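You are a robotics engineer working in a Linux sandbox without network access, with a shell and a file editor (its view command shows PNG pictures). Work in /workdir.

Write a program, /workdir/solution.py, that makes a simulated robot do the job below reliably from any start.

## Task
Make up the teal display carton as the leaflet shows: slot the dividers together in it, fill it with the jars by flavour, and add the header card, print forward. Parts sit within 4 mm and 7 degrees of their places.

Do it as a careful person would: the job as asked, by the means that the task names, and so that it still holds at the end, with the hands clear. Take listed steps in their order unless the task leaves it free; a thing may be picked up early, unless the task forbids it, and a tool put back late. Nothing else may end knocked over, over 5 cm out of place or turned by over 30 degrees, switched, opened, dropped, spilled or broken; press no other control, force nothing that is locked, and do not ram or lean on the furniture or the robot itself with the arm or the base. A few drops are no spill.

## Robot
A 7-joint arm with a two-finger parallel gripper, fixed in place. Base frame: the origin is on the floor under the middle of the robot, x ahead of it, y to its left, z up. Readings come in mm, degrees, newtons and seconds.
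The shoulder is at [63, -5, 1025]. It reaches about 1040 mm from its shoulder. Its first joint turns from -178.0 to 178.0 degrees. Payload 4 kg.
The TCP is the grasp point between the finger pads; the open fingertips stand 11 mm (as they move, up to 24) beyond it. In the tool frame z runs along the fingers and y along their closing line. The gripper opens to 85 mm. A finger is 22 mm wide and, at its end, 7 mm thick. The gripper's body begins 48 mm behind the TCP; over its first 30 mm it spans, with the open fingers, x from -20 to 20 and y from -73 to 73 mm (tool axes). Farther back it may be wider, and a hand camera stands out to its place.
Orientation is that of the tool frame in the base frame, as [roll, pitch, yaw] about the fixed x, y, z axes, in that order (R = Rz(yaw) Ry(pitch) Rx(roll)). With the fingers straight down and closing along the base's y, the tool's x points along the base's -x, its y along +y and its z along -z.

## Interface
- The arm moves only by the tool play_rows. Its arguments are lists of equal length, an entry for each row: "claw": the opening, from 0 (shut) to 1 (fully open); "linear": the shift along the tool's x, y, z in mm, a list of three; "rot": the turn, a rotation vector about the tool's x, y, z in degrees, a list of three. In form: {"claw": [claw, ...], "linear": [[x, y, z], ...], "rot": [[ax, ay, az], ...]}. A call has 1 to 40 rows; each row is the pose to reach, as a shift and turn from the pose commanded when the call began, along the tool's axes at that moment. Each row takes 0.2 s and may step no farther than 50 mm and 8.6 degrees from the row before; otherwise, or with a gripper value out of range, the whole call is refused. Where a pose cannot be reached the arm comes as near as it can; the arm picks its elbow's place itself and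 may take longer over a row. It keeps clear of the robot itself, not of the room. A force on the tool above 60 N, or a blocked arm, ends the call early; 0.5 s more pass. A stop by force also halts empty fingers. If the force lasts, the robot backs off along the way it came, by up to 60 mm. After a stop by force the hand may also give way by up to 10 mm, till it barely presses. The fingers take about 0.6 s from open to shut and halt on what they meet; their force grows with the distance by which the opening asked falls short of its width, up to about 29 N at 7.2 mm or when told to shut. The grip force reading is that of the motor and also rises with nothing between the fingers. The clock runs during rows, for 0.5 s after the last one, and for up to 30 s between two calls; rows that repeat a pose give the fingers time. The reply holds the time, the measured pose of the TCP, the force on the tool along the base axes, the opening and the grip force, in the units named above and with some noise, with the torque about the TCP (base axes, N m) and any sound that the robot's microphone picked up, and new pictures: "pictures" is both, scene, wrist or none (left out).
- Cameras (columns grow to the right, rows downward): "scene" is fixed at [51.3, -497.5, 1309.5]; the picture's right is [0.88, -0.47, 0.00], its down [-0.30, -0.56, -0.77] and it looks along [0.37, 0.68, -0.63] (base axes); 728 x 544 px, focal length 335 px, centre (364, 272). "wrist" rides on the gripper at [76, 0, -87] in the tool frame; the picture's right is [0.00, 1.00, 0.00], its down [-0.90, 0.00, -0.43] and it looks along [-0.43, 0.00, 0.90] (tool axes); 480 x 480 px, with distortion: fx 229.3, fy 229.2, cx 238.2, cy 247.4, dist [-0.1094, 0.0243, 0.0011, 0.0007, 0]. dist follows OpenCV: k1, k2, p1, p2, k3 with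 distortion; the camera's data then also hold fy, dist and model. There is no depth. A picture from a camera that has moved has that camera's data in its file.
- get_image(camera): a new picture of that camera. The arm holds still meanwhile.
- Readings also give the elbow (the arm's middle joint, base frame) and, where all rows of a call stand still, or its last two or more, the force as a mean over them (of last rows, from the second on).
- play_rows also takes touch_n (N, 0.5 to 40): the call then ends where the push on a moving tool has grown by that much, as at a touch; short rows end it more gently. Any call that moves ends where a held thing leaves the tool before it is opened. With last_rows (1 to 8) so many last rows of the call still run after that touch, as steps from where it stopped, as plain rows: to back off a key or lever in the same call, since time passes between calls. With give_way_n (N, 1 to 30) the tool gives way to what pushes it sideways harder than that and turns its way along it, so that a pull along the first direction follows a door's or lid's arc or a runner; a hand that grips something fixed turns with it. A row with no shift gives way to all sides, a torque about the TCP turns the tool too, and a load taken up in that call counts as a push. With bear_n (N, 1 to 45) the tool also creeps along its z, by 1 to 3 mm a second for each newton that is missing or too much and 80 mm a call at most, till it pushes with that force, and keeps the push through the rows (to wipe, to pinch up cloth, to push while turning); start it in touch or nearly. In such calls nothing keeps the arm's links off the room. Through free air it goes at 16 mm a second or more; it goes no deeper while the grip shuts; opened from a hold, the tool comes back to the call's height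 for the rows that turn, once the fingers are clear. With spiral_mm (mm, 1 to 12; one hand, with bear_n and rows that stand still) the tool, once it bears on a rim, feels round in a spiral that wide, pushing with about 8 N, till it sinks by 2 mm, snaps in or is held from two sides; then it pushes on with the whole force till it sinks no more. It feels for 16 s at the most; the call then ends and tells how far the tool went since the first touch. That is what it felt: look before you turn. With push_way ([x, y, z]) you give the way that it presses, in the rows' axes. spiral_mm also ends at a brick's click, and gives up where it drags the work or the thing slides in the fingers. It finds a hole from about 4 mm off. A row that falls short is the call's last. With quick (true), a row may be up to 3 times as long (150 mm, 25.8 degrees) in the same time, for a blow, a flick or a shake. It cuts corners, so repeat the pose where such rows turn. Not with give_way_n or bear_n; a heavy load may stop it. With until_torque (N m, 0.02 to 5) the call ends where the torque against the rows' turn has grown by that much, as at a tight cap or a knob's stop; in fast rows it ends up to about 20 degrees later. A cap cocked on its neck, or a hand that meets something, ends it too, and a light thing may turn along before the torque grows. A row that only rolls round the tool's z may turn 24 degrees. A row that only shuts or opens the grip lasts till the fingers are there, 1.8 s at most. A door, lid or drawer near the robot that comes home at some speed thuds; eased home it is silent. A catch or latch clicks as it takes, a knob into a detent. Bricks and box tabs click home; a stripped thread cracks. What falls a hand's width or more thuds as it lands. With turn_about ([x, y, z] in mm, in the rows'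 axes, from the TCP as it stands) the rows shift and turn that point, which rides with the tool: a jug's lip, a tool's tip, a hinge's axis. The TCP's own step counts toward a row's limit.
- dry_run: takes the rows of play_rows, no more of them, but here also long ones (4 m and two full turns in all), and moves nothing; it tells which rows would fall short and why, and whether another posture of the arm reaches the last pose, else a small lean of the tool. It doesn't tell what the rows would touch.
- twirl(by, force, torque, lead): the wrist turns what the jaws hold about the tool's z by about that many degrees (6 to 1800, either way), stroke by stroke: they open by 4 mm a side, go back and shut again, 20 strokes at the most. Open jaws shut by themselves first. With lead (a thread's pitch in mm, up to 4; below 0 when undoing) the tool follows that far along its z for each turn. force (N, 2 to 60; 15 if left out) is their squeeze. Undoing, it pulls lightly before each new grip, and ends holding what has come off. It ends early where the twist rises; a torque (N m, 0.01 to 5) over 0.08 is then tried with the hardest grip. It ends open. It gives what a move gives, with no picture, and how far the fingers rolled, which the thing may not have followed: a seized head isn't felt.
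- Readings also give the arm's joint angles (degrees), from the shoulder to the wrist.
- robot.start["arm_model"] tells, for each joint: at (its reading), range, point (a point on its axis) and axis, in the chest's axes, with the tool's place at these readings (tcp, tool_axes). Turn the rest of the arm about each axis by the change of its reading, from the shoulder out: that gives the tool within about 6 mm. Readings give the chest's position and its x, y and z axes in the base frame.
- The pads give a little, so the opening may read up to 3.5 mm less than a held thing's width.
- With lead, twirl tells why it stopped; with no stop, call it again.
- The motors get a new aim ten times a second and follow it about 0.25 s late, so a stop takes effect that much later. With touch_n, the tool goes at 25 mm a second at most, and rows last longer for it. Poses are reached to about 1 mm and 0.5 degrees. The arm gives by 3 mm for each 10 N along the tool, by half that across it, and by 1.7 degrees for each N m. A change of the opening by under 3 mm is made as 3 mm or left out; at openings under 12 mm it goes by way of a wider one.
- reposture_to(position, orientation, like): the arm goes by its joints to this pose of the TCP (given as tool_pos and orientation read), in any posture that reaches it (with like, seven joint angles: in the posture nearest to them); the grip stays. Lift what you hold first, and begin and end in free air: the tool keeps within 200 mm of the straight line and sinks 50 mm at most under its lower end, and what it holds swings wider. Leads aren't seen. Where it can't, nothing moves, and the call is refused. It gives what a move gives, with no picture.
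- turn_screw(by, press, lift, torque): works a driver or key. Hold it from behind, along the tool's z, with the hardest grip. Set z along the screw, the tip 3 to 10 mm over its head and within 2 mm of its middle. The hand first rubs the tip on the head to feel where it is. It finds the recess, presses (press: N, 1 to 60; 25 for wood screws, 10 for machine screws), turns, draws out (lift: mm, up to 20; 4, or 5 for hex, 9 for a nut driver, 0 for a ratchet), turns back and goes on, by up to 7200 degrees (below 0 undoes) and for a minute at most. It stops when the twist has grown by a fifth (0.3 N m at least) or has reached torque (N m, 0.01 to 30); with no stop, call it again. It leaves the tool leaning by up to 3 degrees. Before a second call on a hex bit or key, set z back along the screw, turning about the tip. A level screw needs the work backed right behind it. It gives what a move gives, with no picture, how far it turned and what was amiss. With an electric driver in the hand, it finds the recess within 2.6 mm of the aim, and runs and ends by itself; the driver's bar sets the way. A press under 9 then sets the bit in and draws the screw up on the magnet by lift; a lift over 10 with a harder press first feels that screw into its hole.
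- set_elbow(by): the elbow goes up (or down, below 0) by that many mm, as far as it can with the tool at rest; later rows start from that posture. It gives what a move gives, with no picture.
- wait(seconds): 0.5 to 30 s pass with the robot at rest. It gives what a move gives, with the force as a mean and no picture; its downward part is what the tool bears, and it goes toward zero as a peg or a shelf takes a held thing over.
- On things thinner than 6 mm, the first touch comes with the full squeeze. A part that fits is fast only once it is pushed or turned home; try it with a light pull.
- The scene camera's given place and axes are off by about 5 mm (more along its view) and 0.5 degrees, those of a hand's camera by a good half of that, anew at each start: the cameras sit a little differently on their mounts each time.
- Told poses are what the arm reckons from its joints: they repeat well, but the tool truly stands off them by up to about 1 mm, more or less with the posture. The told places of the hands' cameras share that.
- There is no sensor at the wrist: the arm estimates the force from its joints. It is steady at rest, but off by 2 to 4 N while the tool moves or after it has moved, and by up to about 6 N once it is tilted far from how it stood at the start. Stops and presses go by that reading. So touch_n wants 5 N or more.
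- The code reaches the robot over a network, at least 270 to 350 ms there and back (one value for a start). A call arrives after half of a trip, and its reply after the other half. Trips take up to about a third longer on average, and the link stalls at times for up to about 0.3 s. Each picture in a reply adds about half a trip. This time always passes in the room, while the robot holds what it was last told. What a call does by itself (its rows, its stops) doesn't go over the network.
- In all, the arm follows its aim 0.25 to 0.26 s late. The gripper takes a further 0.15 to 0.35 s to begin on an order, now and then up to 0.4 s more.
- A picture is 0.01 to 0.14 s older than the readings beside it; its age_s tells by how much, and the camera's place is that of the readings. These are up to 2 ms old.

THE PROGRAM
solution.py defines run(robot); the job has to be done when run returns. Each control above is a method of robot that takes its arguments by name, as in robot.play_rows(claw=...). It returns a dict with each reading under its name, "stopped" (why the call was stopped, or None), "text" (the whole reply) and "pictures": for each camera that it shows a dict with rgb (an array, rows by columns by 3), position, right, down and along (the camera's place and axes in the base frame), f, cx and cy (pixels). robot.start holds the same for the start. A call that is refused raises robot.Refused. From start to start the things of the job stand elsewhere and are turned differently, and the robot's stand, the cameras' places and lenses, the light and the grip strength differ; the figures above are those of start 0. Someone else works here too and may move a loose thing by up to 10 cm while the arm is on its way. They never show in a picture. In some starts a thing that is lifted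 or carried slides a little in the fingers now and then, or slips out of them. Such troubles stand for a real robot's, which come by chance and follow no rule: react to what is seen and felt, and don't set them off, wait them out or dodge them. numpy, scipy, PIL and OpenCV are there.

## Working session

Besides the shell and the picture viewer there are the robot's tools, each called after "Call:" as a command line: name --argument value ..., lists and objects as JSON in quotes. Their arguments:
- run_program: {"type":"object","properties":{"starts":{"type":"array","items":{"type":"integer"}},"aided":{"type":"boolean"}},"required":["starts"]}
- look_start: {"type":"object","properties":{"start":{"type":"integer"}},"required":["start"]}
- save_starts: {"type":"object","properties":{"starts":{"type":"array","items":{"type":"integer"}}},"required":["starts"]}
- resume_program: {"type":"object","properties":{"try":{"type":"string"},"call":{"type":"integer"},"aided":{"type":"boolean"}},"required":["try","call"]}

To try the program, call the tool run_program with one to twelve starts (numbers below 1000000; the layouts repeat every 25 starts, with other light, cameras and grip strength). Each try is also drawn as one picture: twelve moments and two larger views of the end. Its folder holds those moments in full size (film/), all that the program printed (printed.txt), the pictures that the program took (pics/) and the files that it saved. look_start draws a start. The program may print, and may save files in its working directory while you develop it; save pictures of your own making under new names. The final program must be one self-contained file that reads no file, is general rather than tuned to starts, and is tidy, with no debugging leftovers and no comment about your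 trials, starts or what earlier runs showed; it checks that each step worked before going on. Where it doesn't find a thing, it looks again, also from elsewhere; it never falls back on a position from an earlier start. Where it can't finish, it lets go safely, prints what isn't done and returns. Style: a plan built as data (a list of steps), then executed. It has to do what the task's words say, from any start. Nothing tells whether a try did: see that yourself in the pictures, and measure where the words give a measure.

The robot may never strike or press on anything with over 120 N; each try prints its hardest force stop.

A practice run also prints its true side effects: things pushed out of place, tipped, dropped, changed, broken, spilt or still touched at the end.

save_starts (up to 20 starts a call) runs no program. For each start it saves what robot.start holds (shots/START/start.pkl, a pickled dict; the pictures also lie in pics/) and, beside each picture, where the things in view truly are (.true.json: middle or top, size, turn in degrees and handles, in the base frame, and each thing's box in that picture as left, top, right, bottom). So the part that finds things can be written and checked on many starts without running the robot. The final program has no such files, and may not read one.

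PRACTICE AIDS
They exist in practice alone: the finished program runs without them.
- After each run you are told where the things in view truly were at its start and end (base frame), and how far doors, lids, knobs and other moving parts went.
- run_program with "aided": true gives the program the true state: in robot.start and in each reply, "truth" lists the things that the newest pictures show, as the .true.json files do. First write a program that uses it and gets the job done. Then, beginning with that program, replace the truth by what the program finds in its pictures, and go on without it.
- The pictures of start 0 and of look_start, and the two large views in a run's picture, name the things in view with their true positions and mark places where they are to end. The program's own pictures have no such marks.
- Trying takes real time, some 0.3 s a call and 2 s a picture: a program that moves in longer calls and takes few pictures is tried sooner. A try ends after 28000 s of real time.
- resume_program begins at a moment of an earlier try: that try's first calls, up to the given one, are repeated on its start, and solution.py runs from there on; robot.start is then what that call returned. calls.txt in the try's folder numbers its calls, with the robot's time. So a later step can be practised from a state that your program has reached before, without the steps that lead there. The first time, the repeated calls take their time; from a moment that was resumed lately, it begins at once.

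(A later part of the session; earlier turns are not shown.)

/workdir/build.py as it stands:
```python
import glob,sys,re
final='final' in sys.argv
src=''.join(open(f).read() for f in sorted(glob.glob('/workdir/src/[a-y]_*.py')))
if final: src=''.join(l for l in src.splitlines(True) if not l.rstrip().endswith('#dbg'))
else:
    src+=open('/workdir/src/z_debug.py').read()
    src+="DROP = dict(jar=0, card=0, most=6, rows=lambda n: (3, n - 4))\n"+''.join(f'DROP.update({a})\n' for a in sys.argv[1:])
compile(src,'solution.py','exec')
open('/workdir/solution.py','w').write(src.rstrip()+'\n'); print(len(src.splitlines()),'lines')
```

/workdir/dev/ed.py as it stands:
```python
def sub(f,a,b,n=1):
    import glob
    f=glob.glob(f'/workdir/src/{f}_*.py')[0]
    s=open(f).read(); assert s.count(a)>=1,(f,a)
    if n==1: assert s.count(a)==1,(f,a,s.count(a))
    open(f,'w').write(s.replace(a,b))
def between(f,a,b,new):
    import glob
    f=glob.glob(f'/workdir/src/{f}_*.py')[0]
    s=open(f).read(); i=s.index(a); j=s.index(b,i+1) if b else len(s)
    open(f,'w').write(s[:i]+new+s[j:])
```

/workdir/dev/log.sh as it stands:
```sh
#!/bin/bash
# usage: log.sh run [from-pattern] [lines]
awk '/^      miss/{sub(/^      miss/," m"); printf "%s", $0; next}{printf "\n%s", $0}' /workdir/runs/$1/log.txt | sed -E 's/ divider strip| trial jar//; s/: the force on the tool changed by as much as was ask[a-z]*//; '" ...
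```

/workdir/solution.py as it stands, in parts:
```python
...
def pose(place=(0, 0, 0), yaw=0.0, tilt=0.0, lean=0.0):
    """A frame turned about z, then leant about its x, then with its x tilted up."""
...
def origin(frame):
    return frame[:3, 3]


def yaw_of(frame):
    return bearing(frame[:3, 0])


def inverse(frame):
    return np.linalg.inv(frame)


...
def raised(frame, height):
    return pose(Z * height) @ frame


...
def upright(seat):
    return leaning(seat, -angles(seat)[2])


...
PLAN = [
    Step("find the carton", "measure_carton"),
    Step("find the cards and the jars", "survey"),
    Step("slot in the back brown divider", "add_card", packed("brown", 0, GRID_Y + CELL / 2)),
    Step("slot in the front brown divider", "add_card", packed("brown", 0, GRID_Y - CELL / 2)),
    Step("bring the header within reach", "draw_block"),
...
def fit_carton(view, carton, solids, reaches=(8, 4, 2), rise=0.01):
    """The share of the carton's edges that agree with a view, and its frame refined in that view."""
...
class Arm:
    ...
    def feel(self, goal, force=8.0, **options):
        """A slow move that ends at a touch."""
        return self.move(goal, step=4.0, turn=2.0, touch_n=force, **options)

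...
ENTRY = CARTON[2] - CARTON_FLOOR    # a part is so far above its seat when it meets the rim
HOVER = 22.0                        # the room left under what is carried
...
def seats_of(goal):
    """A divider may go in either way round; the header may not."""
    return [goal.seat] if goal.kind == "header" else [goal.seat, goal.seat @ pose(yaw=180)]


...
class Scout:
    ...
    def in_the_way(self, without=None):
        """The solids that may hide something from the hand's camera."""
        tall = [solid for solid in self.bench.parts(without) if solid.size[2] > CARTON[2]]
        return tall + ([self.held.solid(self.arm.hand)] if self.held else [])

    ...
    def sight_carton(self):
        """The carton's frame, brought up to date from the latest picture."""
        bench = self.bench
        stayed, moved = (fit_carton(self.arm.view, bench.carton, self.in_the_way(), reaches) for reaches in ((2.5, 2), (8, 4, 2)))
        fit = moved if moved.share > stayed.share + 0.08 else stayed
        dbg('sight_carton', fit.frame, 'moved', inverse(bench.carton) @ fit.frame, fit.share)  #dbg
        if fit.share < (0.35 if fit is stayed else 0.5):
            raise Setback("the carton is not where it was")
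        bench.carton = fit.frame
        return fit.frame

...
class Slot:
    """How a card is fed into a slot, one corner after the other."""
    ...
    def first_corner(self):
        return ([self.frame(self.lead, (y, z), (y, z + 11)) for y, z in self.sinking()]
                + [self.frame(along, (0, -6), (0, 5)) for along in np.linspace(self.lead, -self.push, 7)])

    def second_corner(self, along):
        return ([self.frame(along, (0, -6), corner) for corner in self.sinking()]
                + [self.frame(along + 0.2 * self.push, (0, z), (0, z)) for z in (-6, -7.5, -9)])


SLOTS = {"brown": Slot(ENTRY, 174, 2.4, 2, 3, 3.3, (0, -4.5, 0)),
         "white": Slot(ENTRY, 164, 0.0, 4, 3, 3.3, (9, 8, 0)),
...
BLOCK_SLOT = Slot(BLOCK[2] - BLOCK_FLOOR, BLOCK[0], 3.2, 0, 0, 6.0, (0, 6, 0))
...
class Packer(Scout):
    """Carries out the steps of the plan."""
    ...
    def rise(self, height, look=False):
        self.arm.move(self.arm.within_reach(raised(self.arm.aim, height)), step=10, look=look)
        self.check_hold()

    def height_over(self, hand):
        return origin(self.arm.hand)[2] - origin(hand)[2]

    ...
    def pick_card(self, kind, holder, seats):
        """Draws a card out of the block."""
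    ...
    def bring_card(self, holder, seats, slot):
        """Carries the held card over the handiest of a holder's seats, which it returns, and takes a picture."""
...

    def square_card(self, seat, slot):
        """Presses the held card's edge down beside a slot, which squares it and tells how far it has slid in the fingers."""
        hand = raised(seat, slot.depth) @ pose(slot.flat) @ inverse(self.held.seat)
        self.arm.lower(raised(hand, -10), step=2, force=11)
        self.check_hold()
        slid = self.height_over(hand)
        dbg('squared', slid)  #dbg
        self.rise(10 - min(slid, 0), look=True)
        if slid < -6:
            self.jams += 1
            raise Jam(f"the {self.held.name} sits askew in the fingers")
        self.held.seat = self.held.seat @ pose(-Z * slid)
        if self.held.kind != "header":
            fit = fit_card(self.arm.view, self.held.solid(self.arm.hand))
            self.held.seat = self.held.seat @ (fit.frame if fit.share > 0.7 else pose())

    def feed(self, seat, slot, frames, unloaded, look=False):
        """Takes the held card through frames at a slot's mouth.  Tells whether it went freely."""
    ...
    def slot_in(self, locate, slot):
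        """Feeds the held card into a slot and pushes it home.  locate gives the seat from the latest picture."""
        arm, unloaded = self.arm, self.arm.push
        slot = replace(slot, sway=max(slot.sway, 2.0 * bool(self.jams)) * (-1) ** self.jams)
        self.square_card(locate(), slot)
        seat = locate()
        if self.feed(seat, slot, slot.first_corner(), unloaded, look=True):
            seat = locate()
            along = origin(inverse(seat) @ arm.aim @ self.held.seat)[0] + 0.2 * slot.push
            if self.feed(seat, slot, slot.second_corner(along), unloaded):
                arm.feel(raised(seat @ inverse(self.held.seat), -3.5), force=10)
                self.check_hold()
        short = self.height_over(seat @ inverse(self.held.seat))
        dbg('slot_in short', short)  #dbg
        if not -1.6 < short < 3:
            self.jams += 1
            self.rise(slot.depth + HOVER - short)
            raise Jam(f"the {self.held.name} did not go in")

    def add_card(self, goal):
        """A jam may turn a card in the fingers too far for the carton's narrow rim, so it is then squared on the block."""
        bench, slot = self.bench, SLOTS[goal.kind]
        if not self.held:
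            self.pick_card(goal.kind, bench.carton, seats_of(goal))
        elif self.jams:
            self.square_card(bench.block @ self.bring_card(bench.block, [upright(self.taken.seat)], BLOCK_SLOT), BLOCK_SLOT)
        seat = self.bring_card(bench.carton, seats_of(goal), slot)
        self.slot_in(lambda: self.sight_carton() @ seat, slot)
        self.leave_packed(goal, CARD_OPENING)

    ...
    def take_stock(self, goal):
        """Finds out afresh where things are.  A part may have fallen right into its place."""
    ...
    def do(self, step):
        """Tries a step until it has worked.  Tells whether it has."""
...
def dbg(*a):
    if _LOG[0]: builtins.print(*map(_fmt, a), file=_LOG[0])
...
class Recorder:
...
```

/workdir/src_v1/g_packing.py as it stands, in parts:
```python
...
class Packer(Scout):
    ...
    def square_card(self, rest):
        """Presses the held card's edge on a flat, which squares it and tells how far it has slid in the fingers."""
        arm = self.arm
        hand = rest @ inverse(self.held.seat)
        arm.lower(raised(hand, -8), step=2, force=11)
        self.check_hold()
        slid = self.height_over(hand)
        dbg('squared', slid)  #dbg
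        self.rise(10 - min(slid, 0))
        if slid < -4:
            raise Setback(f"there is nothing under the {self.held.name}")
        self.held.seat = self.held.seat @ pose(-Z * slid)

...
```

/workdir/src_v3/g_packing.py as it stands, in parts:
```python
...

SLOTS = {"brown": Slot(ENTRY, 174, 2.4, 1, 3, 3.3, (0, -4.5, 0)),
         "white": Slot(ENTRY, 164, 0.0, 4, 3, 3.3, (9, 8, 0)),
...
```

```bash
cd /workdir; for r in 107 124 113 110; do echo "## $r"; W=150 dev/log.sh 019_start$r "slot in the back brown" 330 | grep -v "fit_carton\|white\|header\|sight_block" | grep -B24 "did not go in" | grep -v "^--\|slot_in\|short" | cut -c1-118 | head -46; done
```

```text
## 107
squared -0.00
  #20 play_ 4 P t73 [716.2 -89.3 850.4] F [0.3 -0.3 -1.1] op 2.90  
      TRUE brown (715.0, -89.0, 828.0) 180.00 0 m [-0.7 0.19 -1] [0 0.1 -0]
fit_card -0.64 0.20 [30] [34]
sight_carton <716.0 -69.4 740.4|179.8 -0.0 0.0> moved <-0.3 0.2 0.0|0.1 -0.0 0.0> 0.90
  #21 play_ 40 T t82 [717 -95.7 845.4] F [0.3 0.3 -0.4] op 2.90  
      TRUE display carton (717.0, -68.0, 767.0) 180.00 0
      TRUE brown (714.0, -96.0, 823.0) 180.00 4 m [-0.27 0.5 -0.62] [-0.39 0.08 0.08]
  #22 play_ 38 TP t91 [722.1 -94.2 840.1] F [0.4 0.2 -0.8] op 2.90  
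      TRUE display carton (724.0, -69.0, 767.0) -180.00 0
      TRUE brown (720.0, -94.0, 818.0) 180.00 4 m [-0.17 0.31 -0.69] [0.11 0.08 0.08]
fed -0.70
sight_carton <716.0 -69.3 740.4|-179.3 -0.0 0.0> moved <-0.0 -0.1 -0.0|0.9 -0.0 0.0> 0.62
  #23 play_ 40 T t100 [719.8 -93.7 837.7] F [1.3 0.5 1.2] op 3.20  
      TRUE display carton (723.0, -69.0, 767.0) -179.00 0
      TRUE brown (718.0, -94.0, 815.0) -180.00 2 m [-0.23 -0.18 -0.19] [-0.2 0.44 0.03]
  #24 play_ 30 T t107 [719.2 -93.7 834.2] F [2.2 0.6 3.8] op 2.90  
      TRUE display carton (722.0, -69.0, 767.0) -179.00 0
      TRUE brown (718.0, -94.0, 812.0) -179.00 5 m [1.11 0.66 1.8] [-0.2 0.5 0.07]
fed 3.90
  #25 play_ 3  t109 [718 -94.4 861.3] F [1.5 0.3 1] op 2.90  
      TRUE display carton (722.0, -69.0, 767.0) -180.00 0
      TRUE brown (717.0, -94.0, 839.0) -179.00 5 m [-0.32 -0.16 -0.66] [-0.16 0.1 0.06]
PRINT Could not slot in the back brown divider: the brown card did not go in
      TRUE brown (716.0, -90.0, 814.0) -180.00 4 m [0.4 0.57 4.2] [-0.2 0.7 -0.08]
squared -5.80
  #31 play_ 4 P t133 [716.6 -90.1 846.8] F [0.8 0.5 -0.5] op 2.90  
      TRUE brown (716.0, -90.0, 825.0) -180.00 4 m [-0.44 -0.08 -4.31] [0 -0.4 -0.1]
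fit_card 0.19 -0.00 [29] [32]
sight_carton <719.8 -70.5 740.4|-179.7 -0.0 0.0> moved <-3.7 0.6 0.0|-0.4 -0.0 0.0> 0.89
  #32 play_ 40 T t142 [720.6 -93.6 840.3] F [-0.2 -0.1 0.3] op 2.90  
      TRUE brown (719.0, -93.0, 819.0) -180.00 7 m [-0.3 0.15 0.37] [0.11 -0.32 0.21]
  #33 play_ 38 TP t150 [725.8 -95.8 834.6] F [0.9 0.2 -0.5] op 2.90  
      TRUE display carton (727.0, -70.0, 767.0) -179.00 0
      TRUE brown (724.0, -96.0, 813.0) -180.00 7 m [-0.08 -0.39 -0.1] [0.11 -0.32 0.21]
fed -1.00
sight_carton <719.8 -70.1 740.4|-179.0 -0.0 0.0> moved <0.0 -0.3 0.0|0.7 -0.0 0.0> 0.58
  #34 play_ 40 T t160 [723.7 -95.7 832.3] F [0.5 1.5 2.2] op 3.20  
      TRUE display carton (726.0, -71.0, 767.0) -179.00 0
      TRUE brown (722.0, -96.0, 811.0) -179.00 5 m [-0.22 0.52 0.55] [0.01 0.17 -0.07]
  #35 play_ 29 T t166 [722.3 -94.9 829.6] F [1.3 0.1 5.8] op 2.90  
      TRUE display carton (725.0, -70.0, 767.0) -179.00 0
      TRUE brown (721.0, -95.0, 808.0) -179.00 7 m [0.17 0.16 3.3] [-0.1 0.3 0.32]
fed 5.30
  #36 play_ 3  t168 [722 -95.3 853.4] F [1.3 0.4 -0.1] op 2.90  
      TRUE display carton (724.0, -70.0, 767.0) -179.00 0
## 124
  #21 play_ 19 T t74 [582.7 -151.9 841] F [0.2 -1 2.6] op 2.90 stopped in row 19 
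      TRUE brown (582.0, -151.0, 819.0) 132.00 0 m [-0.14 0.07 9.7] [0.1 0 0.22]
squared -0.30
  #22 play_ 4 P t76 [582.6 -152 850.2] F [0.8 -1 -0.2] op 2.90  
      TRUE brown (582.0, -151.0, 828.0) 132.00 0 m [0 -0.14 -1.1] [-0 -0.2 0]
fit_card -0.33 0.15 [31] [32]
sight_carton <561.2 -171.3 739.8|-48.0 -0.0 0.0> moved <0.0 0.1 0.0|-0.0 -0.0 0.0> 0.96
  #23 play_ 40 T t85 [579 -157.2 845.1] F [1 -0.6 0.8] op 2.90  
      TRUE display carton (560.0, -172.0, 767.0) -49.00 0
      TRUE brown (577.0, -155.0, 823.0) 132.00 4 m [0.34 0.21 -0.5] [-0.37 -0.02 -0.31]
  #24 play_ 38 TP t94 [583.2 -159.4 840.3] F [1 -0.6 0] op 2.90  
      TRUE display carton (566.0, -176.0, 767.0) -48.00 0
      TRUE brown (581.0, -157.0, 818.0) 132.00 4 m [-0.24 0.16 -0.11] [0.03 -0.02 -0.31]
fed -0.10
sight_carton <561.5 -170.0 739.8|-48.0 -0.0 0.0> moved <-0.7 1.1 0.0|0.0 -0.0 0.0> 0.66
  #25 play_ 40 T t103 [582.6 -157.7 837.5] F [-1.3 -1.4 2.4] op 3.20  
      TRUE brown (581.0, -156.0, 816.0) 131.00 2 m [0.4 -1.44 0.06] [-0.5 0.37 0.04]
  #26 play_ 29 T t109 [582.6 -156.8 836.1] F [1.2 -1.8 7.4] op 2.90  
      TRUE brown (581.0, -155.0, 814.0) 132.00 3 m [1.66 0.34 4.1] [0 0.6 -0.05]
fed 7.30
  #27 play_ 3  t111 [580.7 -155.7 858.3] F [1.2 -1 -0.9] op 2.90  
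      TRUE display carton (566.0, -175.0, 767.0) -48.00 0
      TRUE brown (580.0, -154.0, 836.0) 132.00 2 m [-2.05 -0.68 -4.72] [-0.1 -0.8 -0.1]
PRINT Could not slot in the back brown divider: the brown card did not go in
sight_carton <560.8 -169.3 739.8|-47.9 -0.0 0.0> moved <-1.1 -0.1 0.0|0.1 -0.0 0.0> 0.70
  #32 play_ 20 T t133 [582.4 -150.2 836] F [0.3 -1.7 7.7] op 2.90  
      TRUE brown (581.0, -149.0, 814.0) 132.00 3 m [0.24 -0.16 4.4] [-0.2 0.9 0]
squared -5.60
  #33 play_ 4 P t134 [580.8 -149.2 848] F [-0.5 -0.7 -0.8] op 2.90  
      TRUE brown (580.0, -148.0, 826.0) 132.00 3 m [-1.76 -0.51 -3.63] [-0.2 -0.7 -0.1]
fit_card -0.35 0.13 [30] [30]
sight_carton <560.3 -169.1 739.8|-47.8 -0.0 0.0> moved <-0.4 -0.2 0.0|0.0 -0.0 0.0> 0.67
  #34 play_ 40 T t143 [581.1 -152.6 840.2] F [0 -0.9 0.7] op 2.90  
      TRUE brown (579.0, -150.0, 818.0) 132.00 6 m [0.94 0.63 -0.37] [0.01 -0.02 0.1]
  #35 play_ 38 TP t152 [582.1 -157.2 834.4] F [0.2 -1 0.3] op 2.90  
      TRUE brown (580.0, -155.0, 813.0) 132.00 6 m [0.06 -0.03 -1.01] [0.01 -0.02 0.1]
fed 0.30
sight_carton <560.3 -168.9 739.8|-47.9 -0.0 0.0> moved <-0.2 0.1 0.0|-0.1 -0.0 0.0> 0.65
  #36 play_ 40 T t161 [581 -155.9 834.4] F [1.8 -0.2 3.5] op 2.90  
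      TRUE display carton (565.0, -175.0, 767.0) -48.00 0
      TRUE brown (580.0, -154.0, 812.0) 132.00 4 m [0.32 1.14 1.96] [0.42 0.27 -0.43]
  #37 play_ 29 T t168 [579.7 -155.3 828.3] F [1.5 -1.5 4] op 2.90  
      TRUE display carton (564.0, -173.0, 767.0) -48.00 0
      TRUE brown (579.0, -154.0, 806.0) 132.00 9 m [0.85 -0.6 1.3] [0.2 0.3 -0.24]
fed 4.00
  #38 play_ 3  t169 [578.9 -154.3 856.8] F [0.4 0 -0.7] op 2.90  
## 113
      TRUE display carton (674.0, -152.0, 767.0) -135.00 0
      TRUE brown (692.0, -169.0, 769.0) -135.00 0
      TRUE brown (651.0, -133.0, 823.0) -135.00 4 m [-0.29 -0.16 -0.31] [-0.1 -0.02 -0.06]
  #41 play_ 38 TP t187 [653.4 -127.2 839.1] F [-0.3 -0.7 0.2] op 2.80  
      TRUE display carton (678.0, -149.0, 767.0) -136.00 0
      TRUE brown (696.0, -166.0, 769.0) -136.00 0
      TRUE brown (653.0, -127.0, 818.0) -135.00 4 m [-0.38 1.02 -0.19] [-0.1 -0.02 0.04]
fed 2.10
sight_carton <673.1 -155.4 739.7|-136.1 -0.0 0.0> moved <2.2 -0.2 0.0|-1.4 -0.0 0.0> 0.82
  #42 play_ 40 T t196 [651.9 -128.7 836.3] F [1.2 0.2 1.7] op 3.10  
      TRUE brown (695.0, -166.0, 769.0) -136.00 0
      TRUE brown (652.0, -128.0, 815.0) -136.00 2 m [-0.28 0.08 -0.02] [-0.1 0.04 0.01]
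  #43 play_ 30 T t203 [651.4 -130 832.2] F [1.9 0.6 0.8] op 2.80  
      TRUE display carton (677.0, -150.0, 767.0) -136.00 0
      TRUE brown (694.0, -167.0, 769.0) -136.00 0
      TRUE brown (652.0, -129.0, 812.0) -136.00 5 m [0.56 0.34 1.34] [0.19 0.2 -0.05]
fed 2.70
  #44 play_ 12 T t206 [650 -131.3 813.5] F [2.7 0.5 1.3] op 2.80 stopped in row 8 
      TRUE display carton (674.0, -152.0, 767.0) -136.00 0
      TRUE brown (692.0, -170.0, 769.0) -136.00 0
      TRUE brown (650.0, -130.0, 793.0) -136.00 17 m [4.88 0.38 26.81] [0.28 0.2 -0.15]
  #45 play_ 5  t207 [649.9 -131.6 862.1] F [2.1 -0.8 -2.6] op 2.80  
      TRUE brown (650.0, -131.0, 841.0) -136.00 17 m [-0.24 -0.15 0.33] [-0.09 -0.3 0.1]
PRINT Could not slot in the front brown divider: the brown card did not go in
      TRUE brown (650.0, -128.0, 824.0) -136.00 4 m [0.3 1.05 -0.24] [-0.09 0.38 0.09]
  #53 play_ 38 TP t250 [655.1 -125.9 838] F [1.2 -1.2 -2] op 2.80  
      TRUE display carton (679.0, -148.0, 767.0) -138.00 0
      TRUE brown (696.0, -166.0, 769.0) -138.00 0
      TRUE brown (654.0, -126.0, 818.0) -136.00 4 m [-0.38 0.91 -0.69] [-0.09 0.38 0.09]
fed -2.20
sight_carton <673.4 -154.4 739.7|-137.3 -0.0 0.0> moved <2.6 -0.6 0.0|-1.3 -0.0 0.0> 0.78
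  #54 play_ 40 T t259 [654.1 -128.1 835.6] F [3.4 0.8 0.2] op 3.10  
      TRUE display carton (679.0, -148.0, 767.0) -137.00 0
      TRUE brown (696.0, -166.0, 769.0) -137.00 0
      TRUE brown (653.0, -128.0, 815.0) -137.00 2 m [-0.31 0.38 -0.12] [0.06 0.14 -0.46]
  #55 play_ 30 T t266 [653.3 -128.1 831.1] F [2 0.8 2.1] op 2.80  
      TRUE display carton (678.0, -149.0, 767.0) -137.00 0
      TRUE brown (695.0, -167.0, 769.0) -137.00 0
      TRUE brown (653.0, -128.0, 812.0) -137.00 5 m [1.13 0.07 0.77] [0.13 0.3 0.29]
fed 1.90
  #56 play_ 12 T t268 [651.2 -128.6 811.5] F [1.5 1.6 3.3] op 2.80 stopped in row 8 
      TRUE display carton (676.0, -150.0, 767.0) -137.00 0
      TRUE brown (693.0, -167.0, 769.0) -137.00 0
      TRUE brown (652.0, -128.0, 793.0) -137.00 17 m [5.81 1.13 25.28] [0.14 0.2 0.29]
  #57 play_ 5  t270 [650.7 -129.6 860.6] F [-0.1 0.9 -1.7] op 2.80  
      TRUE brown (694.0, -168.0, 769.0) -137.00 0
## 110
squared -0.40
  #21 play_ 4 P t72 [589.4 -223.1 850.2] F [-1.1 0.3 -0.3] op 2.90  
      TRUE brown (591.0, -224.0, 828.0) 142.00 0 m [-0.72 0.01 -0.62] [-0 -0.1 0]
fit_card 0.62 -0.03 [29] [32]
sight_carton <603.3 -209.1 739.6|142.3 -0.0 0.0> moved <-0.1 0.1 0.0|0.0 -0.0 0.0> 0.90
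  #22 play_ 40 T t81 [586.4 -229.3 845.1] F [0.2 -0.9 0.2] op 2.90  
      TRUE display carton (605.0, -209.0, 767.0) 143.00 0
      TRUE brown (586.0, -229.0, 823.0) 142.00 4 m [-0.37 -0.69 -0.11] [0.1 0.18 -0.01]
  #23 play_ 38 TP t90 [591.6 -230.7 839.5] F [-1 0 0.5] op 2.90  
      TRUE display carton (610.0, -213.0, 767.0) 143.00 0
      TRUE brown (592.0, -231.0, 818.0) 142.00 4 m [-0.42 -0.31 -0.48] [0.1 0.18 -0.01]
fed 0.80
sight_carton <607.4 -211.6 739.6|143.2 -0.0 0.0> moved <-4.8 -0.6 0.0|0.9 -0.0 0.0> 0.67
  #24 play_ 40 T t99 [590.4 -228.2 837.1] F [-0.5 -1.2 -0.2] op 3.10  
      TRUE display carton (609.0, -212.0, 767.0) 143.00 0
      TRUE brown (591.0, -229.0, 815.0) 143.00 2 m [-0.52 -0.44 0.11] [-0.31 0.24 -0.14]
  #25 play_ 30 T t106 [589.8 -228 833] F [0.5 -0.1 3.8] op 3.10  
      TRUE display carton (608.0, -210.0, 767.0) 143.00 0
      TRUE brown (591.0, -229.0, 811.0) 143.00 5 m [1.01 0.22 1.38] [0.2 0 0]
fed 4.10
  #26 play_ 3  t107 [588.6 -227.5 860.8] F [0.2 -0.1 -0.9] op 2.90  
      TRUE display carton (606.0, -210.0, 767.0) 143.00 0
      TRUE brown (590.0, -228.0, 839.0) 143.00 5 m [-0.65 -0.15 -0.43] [0.07 -0.3 0.1]
PRINT Could not slot in the back brown divider: the brown card did not go in
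  #32 play_ 4 P t131 [593.3 -225.2 850.1] F [0 -0.9 -0.8] op 2.90  
      TRUE brown (594.0, -226.0, 828.0) 143.00 0 m [-0.37 -0.24 -0.36] [-0.2 0.3 0]
fit_card -0.27 0.02 [30] [32]
sight_carton <605.9 -210.7 739.6|143.1 -0.0 0.0> moved <-0.5 0.1 0.0|0.1 -0.0 0.0> 0.91
  #33 play_ 40 T t140 [592.1 -228.1 843.8] F [0.6 -0.1 0.2] op 2.90  
      TRUE brown (592.0, -228.0, 822.0) 143.00 4 m [-0 0.23 -1.23] [-0.19 0.28 0.11]
  #34 play_ 38 TP t149 [594.4 -232.8 839.7] F [-1 -0.1 -0.3] op 2.90  
      TRUE display carton (613.0, -215.0, 767.0) 144.00 0
      TRUE brown (595.0, -233.0, 818.0) 143.00 4 m [-0.27 -0.44 -0.09] [-0.19 0.28 0.11]
fed 0.00
sight_carton <605.7 -210.8 739.6|143.3 -0.0 0.0> moved <0.1 0.2 0.0|0.2 -0.0 0.0> 0.53
  #35 play_ 40 T t158 [592 -232.8 837.3] F [-1.8 -0.1 2] op 3.10  
      TRUE display carton (612.0, -216.0, 767.0) 144.00 0
      TRUE brown (593.0, -233.0, 815.0) 144.00 2 m [0.18 -0.45 0.49] [-0.12 0.18 -0.2]
  #36 play_ 29 T t165 [592.3 -230.7 832.8] F [1.6 -2.6 2.4] op 3.10  
      TRUE display carton (611.0, -214.0, 767.0) 144.00 0
      TRUE brown (593.0, -231.0, 811.0) 144.00 5 m [1.22 0.21 1.36] [0.04 0.2 0.29]
fed 2.70
  #37 play_ 12 T t167 [591.3 -229.5 816.2] F [-1.4 0.5 2.1] op 2.90 stopped in row 7 
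      TRUE display carton (609.0, -212.0, 767.0) 144.00 0
      TRUE brown (592.0, -230.0, 793.0) 144.00 17 m [4.82 0.57 29.03] [0.02 0.2 0.19]
  #38 play_ 5  t169 [590.6 -229.3 861.9] F [-1.1 0 0] op 2.90  
```

```bash
cd /workdir; python3 dev/rec.py 019_start124 2 1.6 24 019_start107:22 019_start121:23 019_start110:34
```

```text
(no output)
```

View /workdir/dev/m.png

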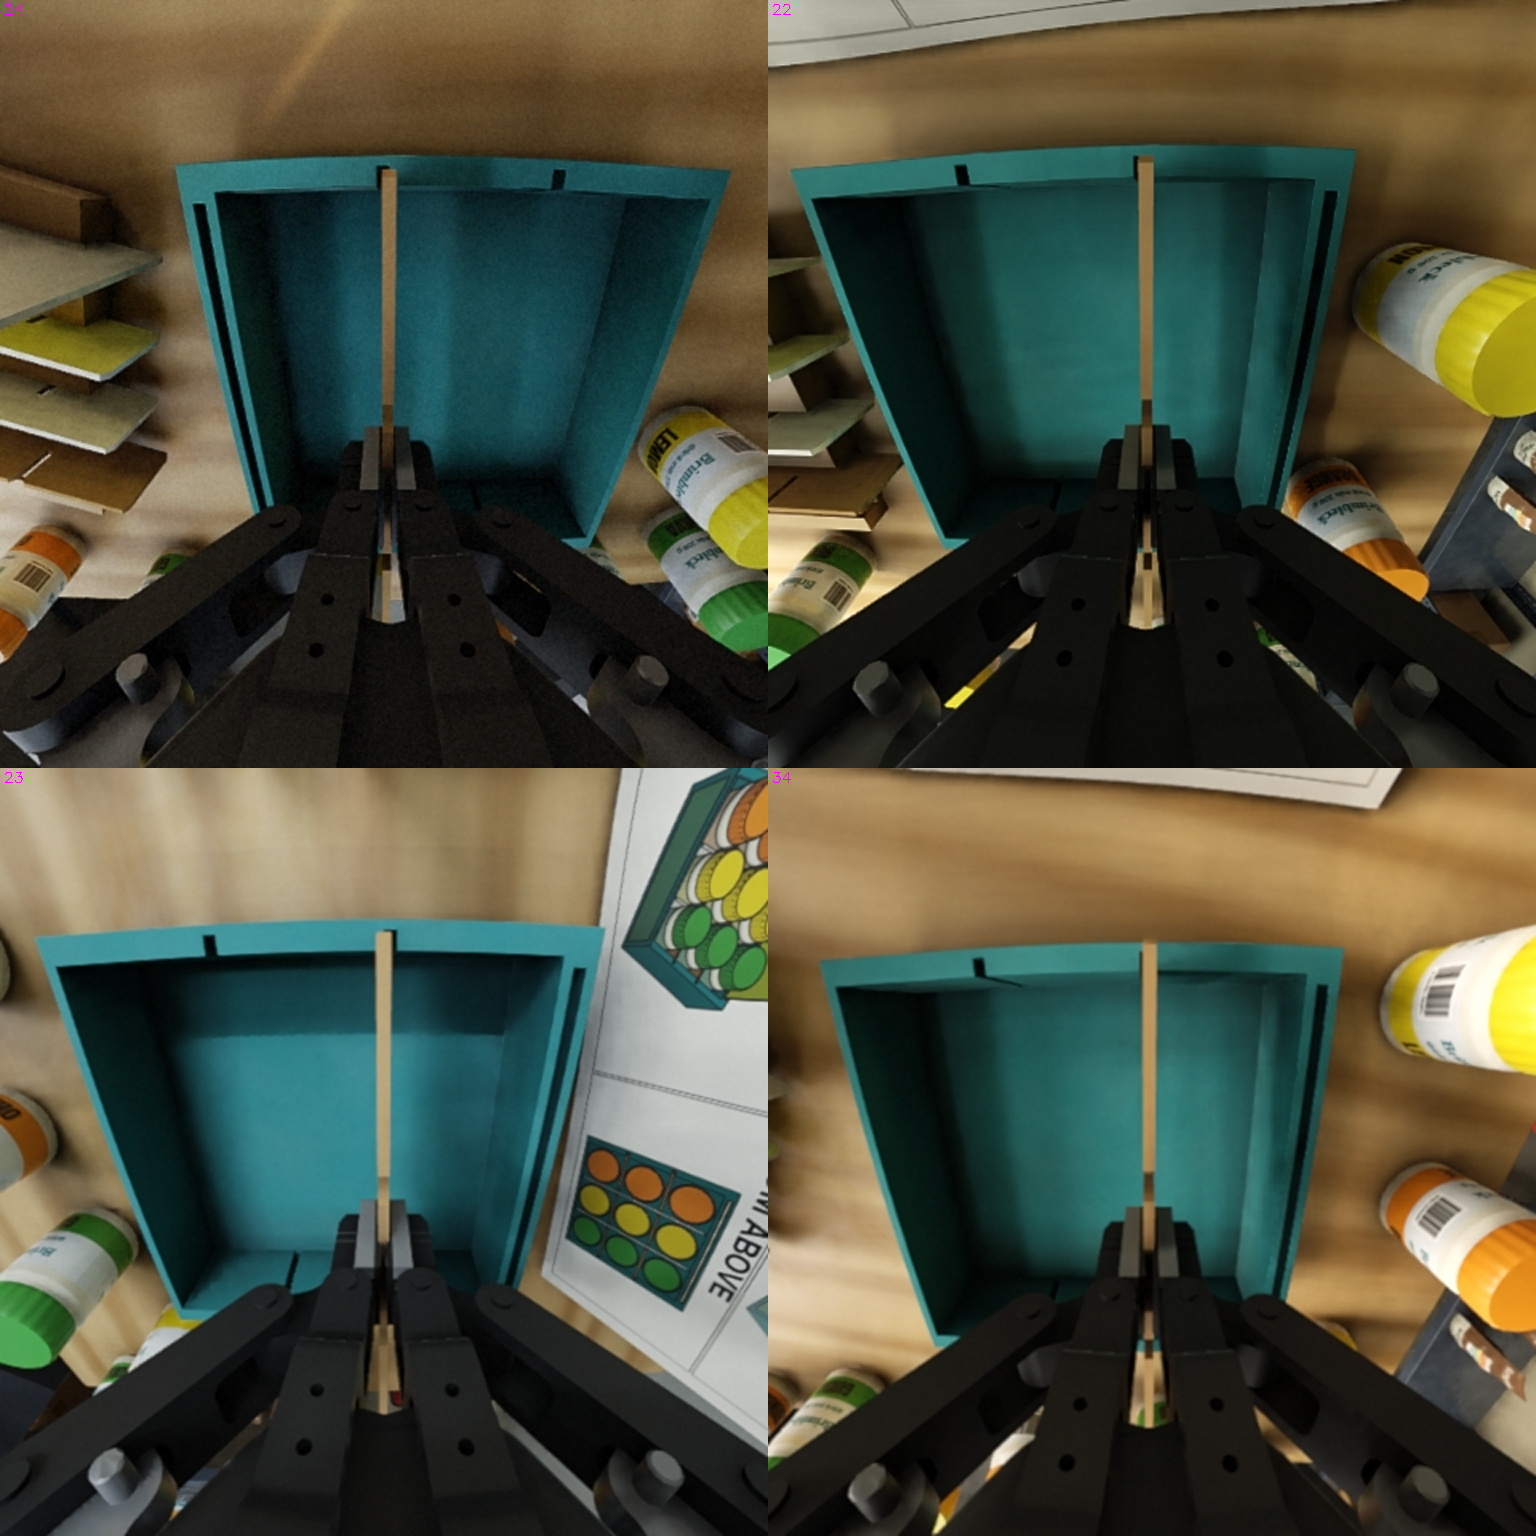

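```bash
cd /workdir/dev && cat > e2.py <<'E'
from ed import *
sub('g','Slot(ENTRY, 174, 2.4, 2, 3,','Slot(ENTRY, 174, 2.4, 1, 3,')
between('f',"        stayed, moved = (fit_carton","        fit = moved if",'''        view, solids = self.arm.view, self.in_the_way()
        stayed = fit_carton(view, bench.carton, solids, (2.5, 2))
        moved = max(fit_carton(view, bench.carton @ pose(shift), solids) for shift in (0 * X, 7 * X, -7 * X, 7 * Y, -7 * Y))
''')
sub('g',"def square_card(self, seat, slot):","def square_card(self, seat, slot, force=11):")
sub('g',"step=2, force=11)","step=2, force=force)")
sub('g',"if slid < -6:","if slid < -4:")
sub('g',"""            self.square_card(bench.block @ self.bring_card(bench.block, [upright(self.taken.seat)], BLOCK_SLOT), BLOCK_SLOT)
""","""            seat = self.bring_card(bench.block, [upright(self.taken.seat)], BLOCK_SLOT)
            self.square_card(bench.block @ seat, BLOCK_SLOT, force=17)
""")
sub('g',"""            if self.feed(seat, slot, slot.second_corner(along), unloaded):
""","""            if along < 3 and self.feed(seat, slot, slot.second_corner(along), unloaded):
""")
E
python3 e2.py; cat replay.py; cat > exp2.py <<'E'

@dataclass
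class Slot2(Slot):
    top: float = 2.5
    low: float = -3.5
    count: int = 65
    side: int = 1
    def frame(self, along, first, second):
        f = Slot.frame(self, along, first, second)
        return f if self.side > 0 else pose(yaw=180) @ f @ pose(yaw=180)
    def sinking(self):
        return list(zip(self.sway * np.sin(np.arange(self.count) * np.pi / 4), np.linspace(self.top, self.low, self.count)))

VARS = {'old': dict(sway=2.4, lead=1), 'small': dict(sway=1.7, lead=0.7, top=2.2, low=-1.8),
        'lead0': dict(sway=2.4, lead=0.2, top=2.2, low=-1.8), 'near': dict(sway=1.7, lead=0.7, top=2.2, low=-1.8, side=-1)}

def run(robot):
    robot = Recorder(robot)
    robot.save = lambda *a: None
    p = Packer(robot); arm, bench = p.arm, p.bench
    p.do(PLAN[0]); p.do(PLAN[1])
    for k in range(3):
        try:
            p.pick_card('brown', bench.carton, seats_of(PLAN[2].part)); break
        except Setback: p.take_stock(None)
    bad = False
    for k in range(40):
        name = list(VARS)[k % len(VARS)]; goal = PLAN[2 + k // len(VARS) % 2].part
        slot = replace(Slot2(ENTRY, 174, 2.4, 1, 3, 3.3, (0, -4.5, 0)), **VARS[name])
        try:
            if bad:
                seat = p.bring_card(bench.block, [upright(p.taken.seat)], BLOCK_SLOT); p.square_card(bench.block @ seat, BLOCK_SLOT, force=17)
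            bad = True
            local = p.bring_card(bench.carton, seats_of(goal), slot); locate = lambda: p.sight_carton() @ local
            unloaded = arm.push
            p.square_card(locate(), slot); seat = locate(); fc = slot.first_corner()
            near = (arm.hand[:3, 0] @ seat[:3, 0]) * slot.side < 0
            ok = p.feed(seat, slot, fc[:-6], unloaded, look=True); f1 = arm.push - unloaded
            walk = inverse(seat) @ locate(); res = 'JAM1'; along = f2 = 0
            if ok:
                p.feed(seat, slot, fc[-6:], unloaded, look=True); seat = locate()
                along = slot.side * origin(inverse(seat) @ arm.aim @ p.held.seat)[0] + 0.6; res = 'POP'
                if along < 3:
                    ok = p.feed(seat, slot, slot.second_corner(along), unloaded); f2 = arm.push - unloaded; res = 'JAM2'
                    if ok:
                        arm.feel(raised(seat @ inverse(p.held.seat), -3.5), force=10)
                        res = 'ok' if -1.6 < p.height_over(seat @ inverse(p.held.seat)) < 3 else 'JAM3'
            dbg('TRIAL', name, res, 'near' if near else 'far', slot.side * origin(walk)[0], origin(walk)[1], yaw_of(walk), f1, along, f2)
            p.rise(slot.depth + HOVER - p.height_over(seat @ inverse(p.held.seat)))
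            bad = res != 'ok'
        except Setback as e:
            dbg('TRIAL', name, 'ERR', e)
            if not p.held: return
            if not isinstance(e, Jam): p.take_stock(None)
E
cd .. && python3 build.py && cat dev/exp2.py >> solution.py
```

```text
from lib import *
import lib, rec
class Done(BaseException): pass
class Replay:
    class Refused(Exception): pass
    def __init__(s,run,stop=10**9):
        s.R=rec.load(run); s.start=rec.dec(s.R[0][2]); s.n=0; s.stop=stop
    def __getattr__(s,name):
        def call(**kw):
            if s.n>=s.stop or s.n+1>=len(s.R): raise Done
            s.n+=1
            if s.R[s.n][0]!=name: print('DIVERGED at',s.n,name,s.R[s.n][0]); raise Done
            return rec.dec(s.R[s.n][2])
        return call
def upto(run,n,own=True,log=False):
    """the Packer of the run's own program, just before call n+1"""
    d=(glob.glob(f'/workdir/runs/{run}') or glob.glob(f'/workdir/runs/{run}*'))[0]
    import types
    m=types.ModuleType('sol'); sys.modules['sol']=m
    exec(compile(open(d+'/solution.py' if own else '/workdir/solution.py').read(),'sol','exec'),m.__dict__)
    box=[]; old=m.Packer.__init__
    def init(s,r): box.append(s); old(s,r)
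    m.Packer.__init__=init
    if log: m._LOG[0]=sys.stdout
    try: m.run(Replay(run,n))
    except Done: pass
    return box[0]
def overlay(view,solids,box=None,sc=3,pts=()):
    x0,y0,x1,y1=box or (0,0,view.rgb.shape[1],view.rgb.shape[0])
    im=cv2.resize(view.rgb[y0:y1,x0:x1,::-1].astype(np.uint8),None,fx=sc,fy=sc,interpolation=cv2.INTER_CUBIC)
    def dot(P,c):
        for p in (view.project(P)-(x0,y0)+0.5)*sc-0.5:
            if 0<=p[0]<im.shape[1]-1 and 0<=p[1]<im.shape[0]-1: im[int(round(p[1])),int(round(p[0]))]=c
    for s in solids:
        w,d,h=s.size
        P=np.vstack([heading(np.arange(0,360,2.))*w/2+Z*z for z in (0,h)]) if s.rounding else box_points((-w/2,-d/2,0),(w/2,d/2,h),0.7)
        dot(apply(s.frame,P),(255,0,255))
    for P in pts: dot(P,(0,255,255))
    return im
def save(*ims,cols=9):
    h=max(t.shape[0] for t in ims); w=max(t.shape[1] for t in ims); cols=min(cols,len(ims)); M=np.zeros((h*-(-len(ims)//cols),w*cols,3),np.uint8)
    for k,t in enumerate(ims): M[k//cols*h:k//cols*h+t.shape[0],k%cols*w:k%cols*w+t.shape[1]]=t
    cv2.imwrite('/workdir/dev/m.png',M)
1831 lines
```

Call:
run_program --starts '[107,110,121,124]' --aided true

```text
start 107: the program ran to its end; ended at 1224 s after 247 calls; force stops 0; side effects: none; picture: runs/020_start107/film.png
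truly, at the start (base frame, mm): display carton middle [716.0, -69.0, 767.0], turned 179.0 degrees; brown divider strip middle [619.0, 152.0, 771.0], turned -91.0 degrees; white divider strip middle [701.0, 151.0, 771.0], turned -91.0 degrees; brown divider strip middle [660.0, 152.0, 771.0], turned -91.0 degrees; white divider strip middle [742.0, 151.0, 771.0], turned -91.0 degrees; header card middle [781.0, 150.0, 821.0], turned -91.0 degrees; orange trial jar middle [592.0, 331.0, 782.0], turned 126.0 degrees; orange trial jar middle [505.0, -43.0, 782.0], turned 93.0 degrees; orange trial jar middle [630.0, -210.0, 782.0], turned 15.0 degrees; lemon trial jar middle [507.0, 45.0, 782.0], turned -23.0 degrees; lemon trial jar middle [527.0, -241.0, 782.0], turned 102.0 degrees; lemon trial jar middle [760.0, -222.0, 782.0], turned 10.0 degrees; guava trial jar middle [549.0, 161.0, 782.0], turned 13.0 degrees; guava trial jar middle [452.0, -116.0, 782.0], turned 105.0 degrees; guava trial jar middle [443.0, -208.0, 782.0], turned 176.0 degrees; slotted block middle [704.0, 151.0, 751.0], turned -91.0 degrees
truly, at the end (base frame, mm): display carton middle [733.0, -76.0, 767.0], turned 179.0 degrees; brown divider strip middle [735.0, -44.0, 794.0], turned 179.0 degrees; white divider strip middle [700.0, 151.0, 771.0], turned -91.0 degrees; brown divider strip middle [659.0, 152.0, 771.0], turned -91.0 degrees; white divider strip middle [741.0, 151.0, 771.0], turned -91.0 degrees; header card middle [780.0, 150.0, 821.0], turned -91.0 degrees; orange trial jar middle [592.0, 331.0, 782.0], turned 126.0 degrees; orange trial jar middle [505.0, -43.0, 782.0], turned 93.0 degrees; orange trial jar middle [630.0, -210.0, 782.0], turned 15.0 degrees; lemon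 trial jar middle [507.0, 45.0, 782.0], turned -23.0 degrees; lemon trial jar middle [527.0, -241.0, 782.0], turned 102.0 degrees; lemon trial jar middle [760.0, -222.0, 782.0], turned 10.0 degrees; guava trial jar middle [549.0, 161.0, 782.0], turned 13.0 degrees; guava trial jar middle [452.0, -116.0, 782.0], turned 105.0 degrees; guava trial jar middle [443.0, -208.0, 782.0], turned 176.0 degrees; slotted block middle [703.0, 151.0, 751.0], turned -91.0 degrees

start 110: the program crashed; ended at 780 s after 162 calls; force stops 0; side effects: dm lemon0 on the floor; dm long0 is still touched; picture: runs/020_start110/film.png
truly, at the start (base frame, mm): display carton middle [604.0, -209.0, 767.0], turned 142.0 degrees; brown divider strip middle [764.0, 81.0, 771.0], turned -160.0 degrees; white divider strip middle [791.0, 3.0, 771.0], turned -160.0 degrees; brown divider strip middle [777.0, 42.0, 771.0], turned -160.0 degrees; white divider strip middle [805.0, -35.0, 771.0], turned -160.0 degrees; header card middle [818.0, -72.0, 821.0], turned -160.0 degrees; orange trial jar middle [619.0, 161.0, 782.0], turned -122.0 degrees; orange trial jar middle [483.0, -50.0, 782.0], turned 53.0 degrees; orange trial jar middle [475.0, -348.0, 782.0], turned 113.0 degrees; lemon trial jar middle [517.0, 14.0, 782.0], turned -42.0 degrees; lemon trial jar middle [403.0, -242.0, 782.0], turned 179.0 degrees; lemon trial jar middle [579.0, -393.0, 782.0], turned 137.0 degrees; guava trial jar middle [575.0, 84.0, 782.0], turned -36.0 degrees; guava trial jar middle [409.0, -114.0, 782.0], turned -52.0 degrees; guava trial jar middle [323.0, -130.0, 782.0], turned 139.0 degrees
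truly, at the end (base frame, mm): display carton middle [760.0, 88.0, 803.0], turned -160.0 degrees; brown divider strip middle [466.0, -175.0, 1055.0], turned 158.0 degrees; white divider strip middle [792.0, 2.0, 771.0], turned -160.0 degrees; brown divider strip middle [779.0, 40.0, 771.0], turned -160.0 degrees; white divider strip middle [806.0, -36.0, 771.0], turned -160.0 degrees; header card middle [879.0, -50.0, 820.0], turned -160.0 degrees; orange trial jar middle [619.0, 161.0, 782.0], turned -122.0 degrees; orange trial jar middle [483.0, -50.0, 782.0], turned 53.0 degrees; orange trial jar middle [475.0, -348.0, 782.0], turned 113.0 degrees; lemon trial jar middle [403.0, -242.0, 782.0], turned 179.0 degrees; lemon trial jar middle [579.0, -393.0, 782.0], turned 137.0 degrees; guava trial jar middle [577.0, 80.0, 782.0], turned -39.0 degrees; guava trial jar middle [409.0, -114.0, 782.0], turned -52.0 degrees; guava trial jar middle [323.0, -130.0, 782.0], turned 139.0 degrees
Traceback (most recent call last):
  File "solution.py", line 1863, in run
    seat = p.bring_card(bench.block, [upright(p.taken.seat)], BLOCK_SLOT); p.square_card(bench.block @ seat, BLOCK_SLOT, force=17)
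  File "solution.py", line 1511, in bring_card
    self.travel(raised(holder @ grip.seat @ grip.hand, slot.depth + HOVER), look=True)
    ~~~~~~~~~~~^^^^^^^^^^^^^^^^^^^^^^^^^^^^^^^^^^^^^^^^^^^^^^^^^^^^^^^^^^^^^^^^^^^^^^^
  File "solution.py", line 1170, in travel
    raise Setback("the hand did not get where it should")
<run_path>.Setback: the hand did not get where it should

During handling of the above exception, another exception occurred:

Traceback (most recent call last):
  File "solution.py", line 1885, in run
    if not isinstance(e, Jam): p.take_stock(None)
                               ~~~~~~~~~~~~^^^^^^
  File "solution.py", line 1723, in take_stock
    self.relocate_carton(origin(bench.carton))
    ~~~~~~~~~~~~~~~~~~~~^^^^^^^^^^^^^^^^^^^^^^
  File "solution.py", line 1227, in relocate_carton
    if self.note_carton(self.lookout(near, *lookout), near):
                        ~~~~~~~~~~~~^^^^^^^^^^^^^^^^
  File "solution.py", line 1188, in lookout
    return self.travel(arm.within_reach(pose(place, azimuth, tilt)), look=True)
           ~~~~~~~~~~~^^^^^^^^^^^^^^^^^^^^^^^^^^^^^^^^^^^^^^^^^^^^^^^^^^^^^^^^^
  File "solution.py", line 1170, in travel
    raise Setback("the hand did not get where it should")
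<run_path>.Setback: the hand did not get where it should

start 121: the program ran to its end; ended at 2051 s after 416 calls; force stops 0; side effects: dm long0 is still touched; picture: runs/020_start121/film.png
truly, at the start (base frame, mm): display carton middle [585.0, -176.0, 767.0], turned -138.0 degrees; brown divider strip middle [703.0, 105.0, 771.0], turned -149.0 degrees; white divider strip middle [744.0, 34.0, 771.0], turned -149.0 degrees; brown divider strip middle [724.0, 69.0, 771.0], turned -149.0 degrees; white divider strip middle [765.0, -1.0, 771.0], turned -149.0 degrees; header card middle [785.0, -35.0, 821.0], turned -149.0 degrees; orange trial jar middle [633.0, 175.0, 782.0], turned -57.0 degrees; orange trial jar middle [466.0, -27.0, 782.0], turned -159.0 degrees; orange trial jar middle [442.0, -281.0, 782.0], turned 102.0 degrees; lemon trial jar middle [543.0, 23.0, 782.0], turned -41.0 degrees; lemon trial jar middle [389.0, -187.0, 782.0], turned -68.0 degrees; lemon trial jar middle [503.0, -351.0, 782.0], turned 103.0 degrees; guava trial jar middle [509.0, 110.0, 782.0], turned 159.0 degrees; guava trial jar middle [423.0, -99.0, 782.0], turned -111.0 degrees; guava trial jar middle [280.0, -183.0, 782.0], turned 54.0 degrees
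truly, at the end (base frame, mm): display carton middle [566.0, -165.0, 767.0], turned -141.0 degrees; brown divider strip middle [545.0, -140.0, 838.0], turned -141.0 degrees; white divider strip middle [745.0, 34.0, 771.0], turned -149.0 degrees; brown divider strip middle [724.0, 69.0, 771.0], turned -149.0 degrees; white divider strip middle [766.0, -2.0, 771.0], turned -149.0 degrees; header card middle [785.0, -34.0, 821.0], turned -149.0 degrees; orange trial jar middle [633.0, 175.0, 782.0], turned -57.0 degrees; orange trial jar middle [466.0, -27.0, 782.0], turned -159.0 degrees; orange trial jar middle [442.0, -281.0, 782.0], turned 102.0 degrees; lemon trial jar middle [543.0, 23.0, 782.0], turned -41.0 degrees; lemon trial jar middle [389.0, -187.0, 782.0], turned -68.0 degrees; lemon trial jar middle [503.0, -351.0, 782.0], turned 103.0 degrees; guava trial jar middle [509.0, 110.0, 782.0], turned 159.0 degrees; guava trial jar middle [423.0, -99.0, 782.0], turned -111.0 degrees; guava trial jar middle [280.0, -183.0, 782.0], turned 54.0 degrees; slotted block middle [746.0, 31.0, 751.0], turned -149.0 degrees

start 124: the program ran to its end; ended at 2035 s after 417 calls; force stops 0; side effects: dm long0 is still touched; picture: runs/020_start124/film.png
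truly, at the start (base frame, mm): display carton middle [560.0, -170.0, 767.0], turned -48.0 degrees; brown divider strip middle [711.0, 53.0, 771.0], turned -157.0 degrees; white divider strip middle [743.0, -22.0, 771.0], turned -157.0 degrees; brown divider strip middle [727.0, 15.0, 771.0], turned -157.0 degrees; white divider strip middle [760.0, -60.0, 771.0], turned -157.0 degrees; header card middle [775.0, -96.0, 821.0], turned -157.0 degrees; orange trial jar middle [679.0, 144.0, 782.0], turned -10.0 degrees; orange trial jar middle [442.0, -81.0, 782.0], turned -49.0 degrees; orange trial jar middle [421.0, -352.0, 782.0], turned -17.0 degrees; lemon trial jar middle [489.0, -20.0, 782.0], turned 164.0 degrees; lemon trial jar middle [408.0, -247.0, 782.0], turned 39.0 degrees; lemon trial jar middle [513.0, -418.0, 782.0], turned -54.0 degrees; guava trial jar middle [584.0, 83.0, 782.0], turned -11.0 degrees; guava trial jar middle [382.0, -139.0, 782.0], turned -56.0 degrees; guava trial jar middle [325.0, -207.0, 782.0], turned -24.0 degrees
truly, at the end (base frame, mm): display carton middle [581.0, -218.0, 767.0], turned -48.0 degrees; brown divider strip middle [557.0, -241.0, 837.0], turned 132.0 degrees; white divider strip middle [744.0, -22.0, 771.0], turned -157.0 degrees; brown divider strip middle [728.0, 15.0, 771.0], turned -157.0 degrees; white divider strip middle [760.0, -60.0, 771.0], turned -157.0 degrees; header card middle [775.0, -95.0, 821.0], turned -157.0 degrees; orange trial jar middle [679.0, 144.0, 782.0], turned -10.0 degrees; orange trial jar middle [442.0, -81.0, 782.0], turned -49.0 degrees; orange trial jar middle [421.0, -352.0, 782.0], turned -17.0 degrees; lemon trial jar middle [489.0, -20.0, 782.0], turned 164.0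 degrees; lemon trial jar middle [408.0, -247.0, 782.0], turned 39.0 degrees; lemon trial jar middle [513.0, -418.0, 782.0], turned -54.0 degrees; guava trial jar middle [584.0, 83.0, 782.0], turned -11.0 degrees; guava trial jar middle [382.0, -139.0, 782.0], turned -56.0 degrees; guava trial jar middle [325.0, -207.0, 782.0], turned -24.0 degrees; drink mix display leaflet middle [839.0, -333.0, 873.0], turned -120.0 degrees
```

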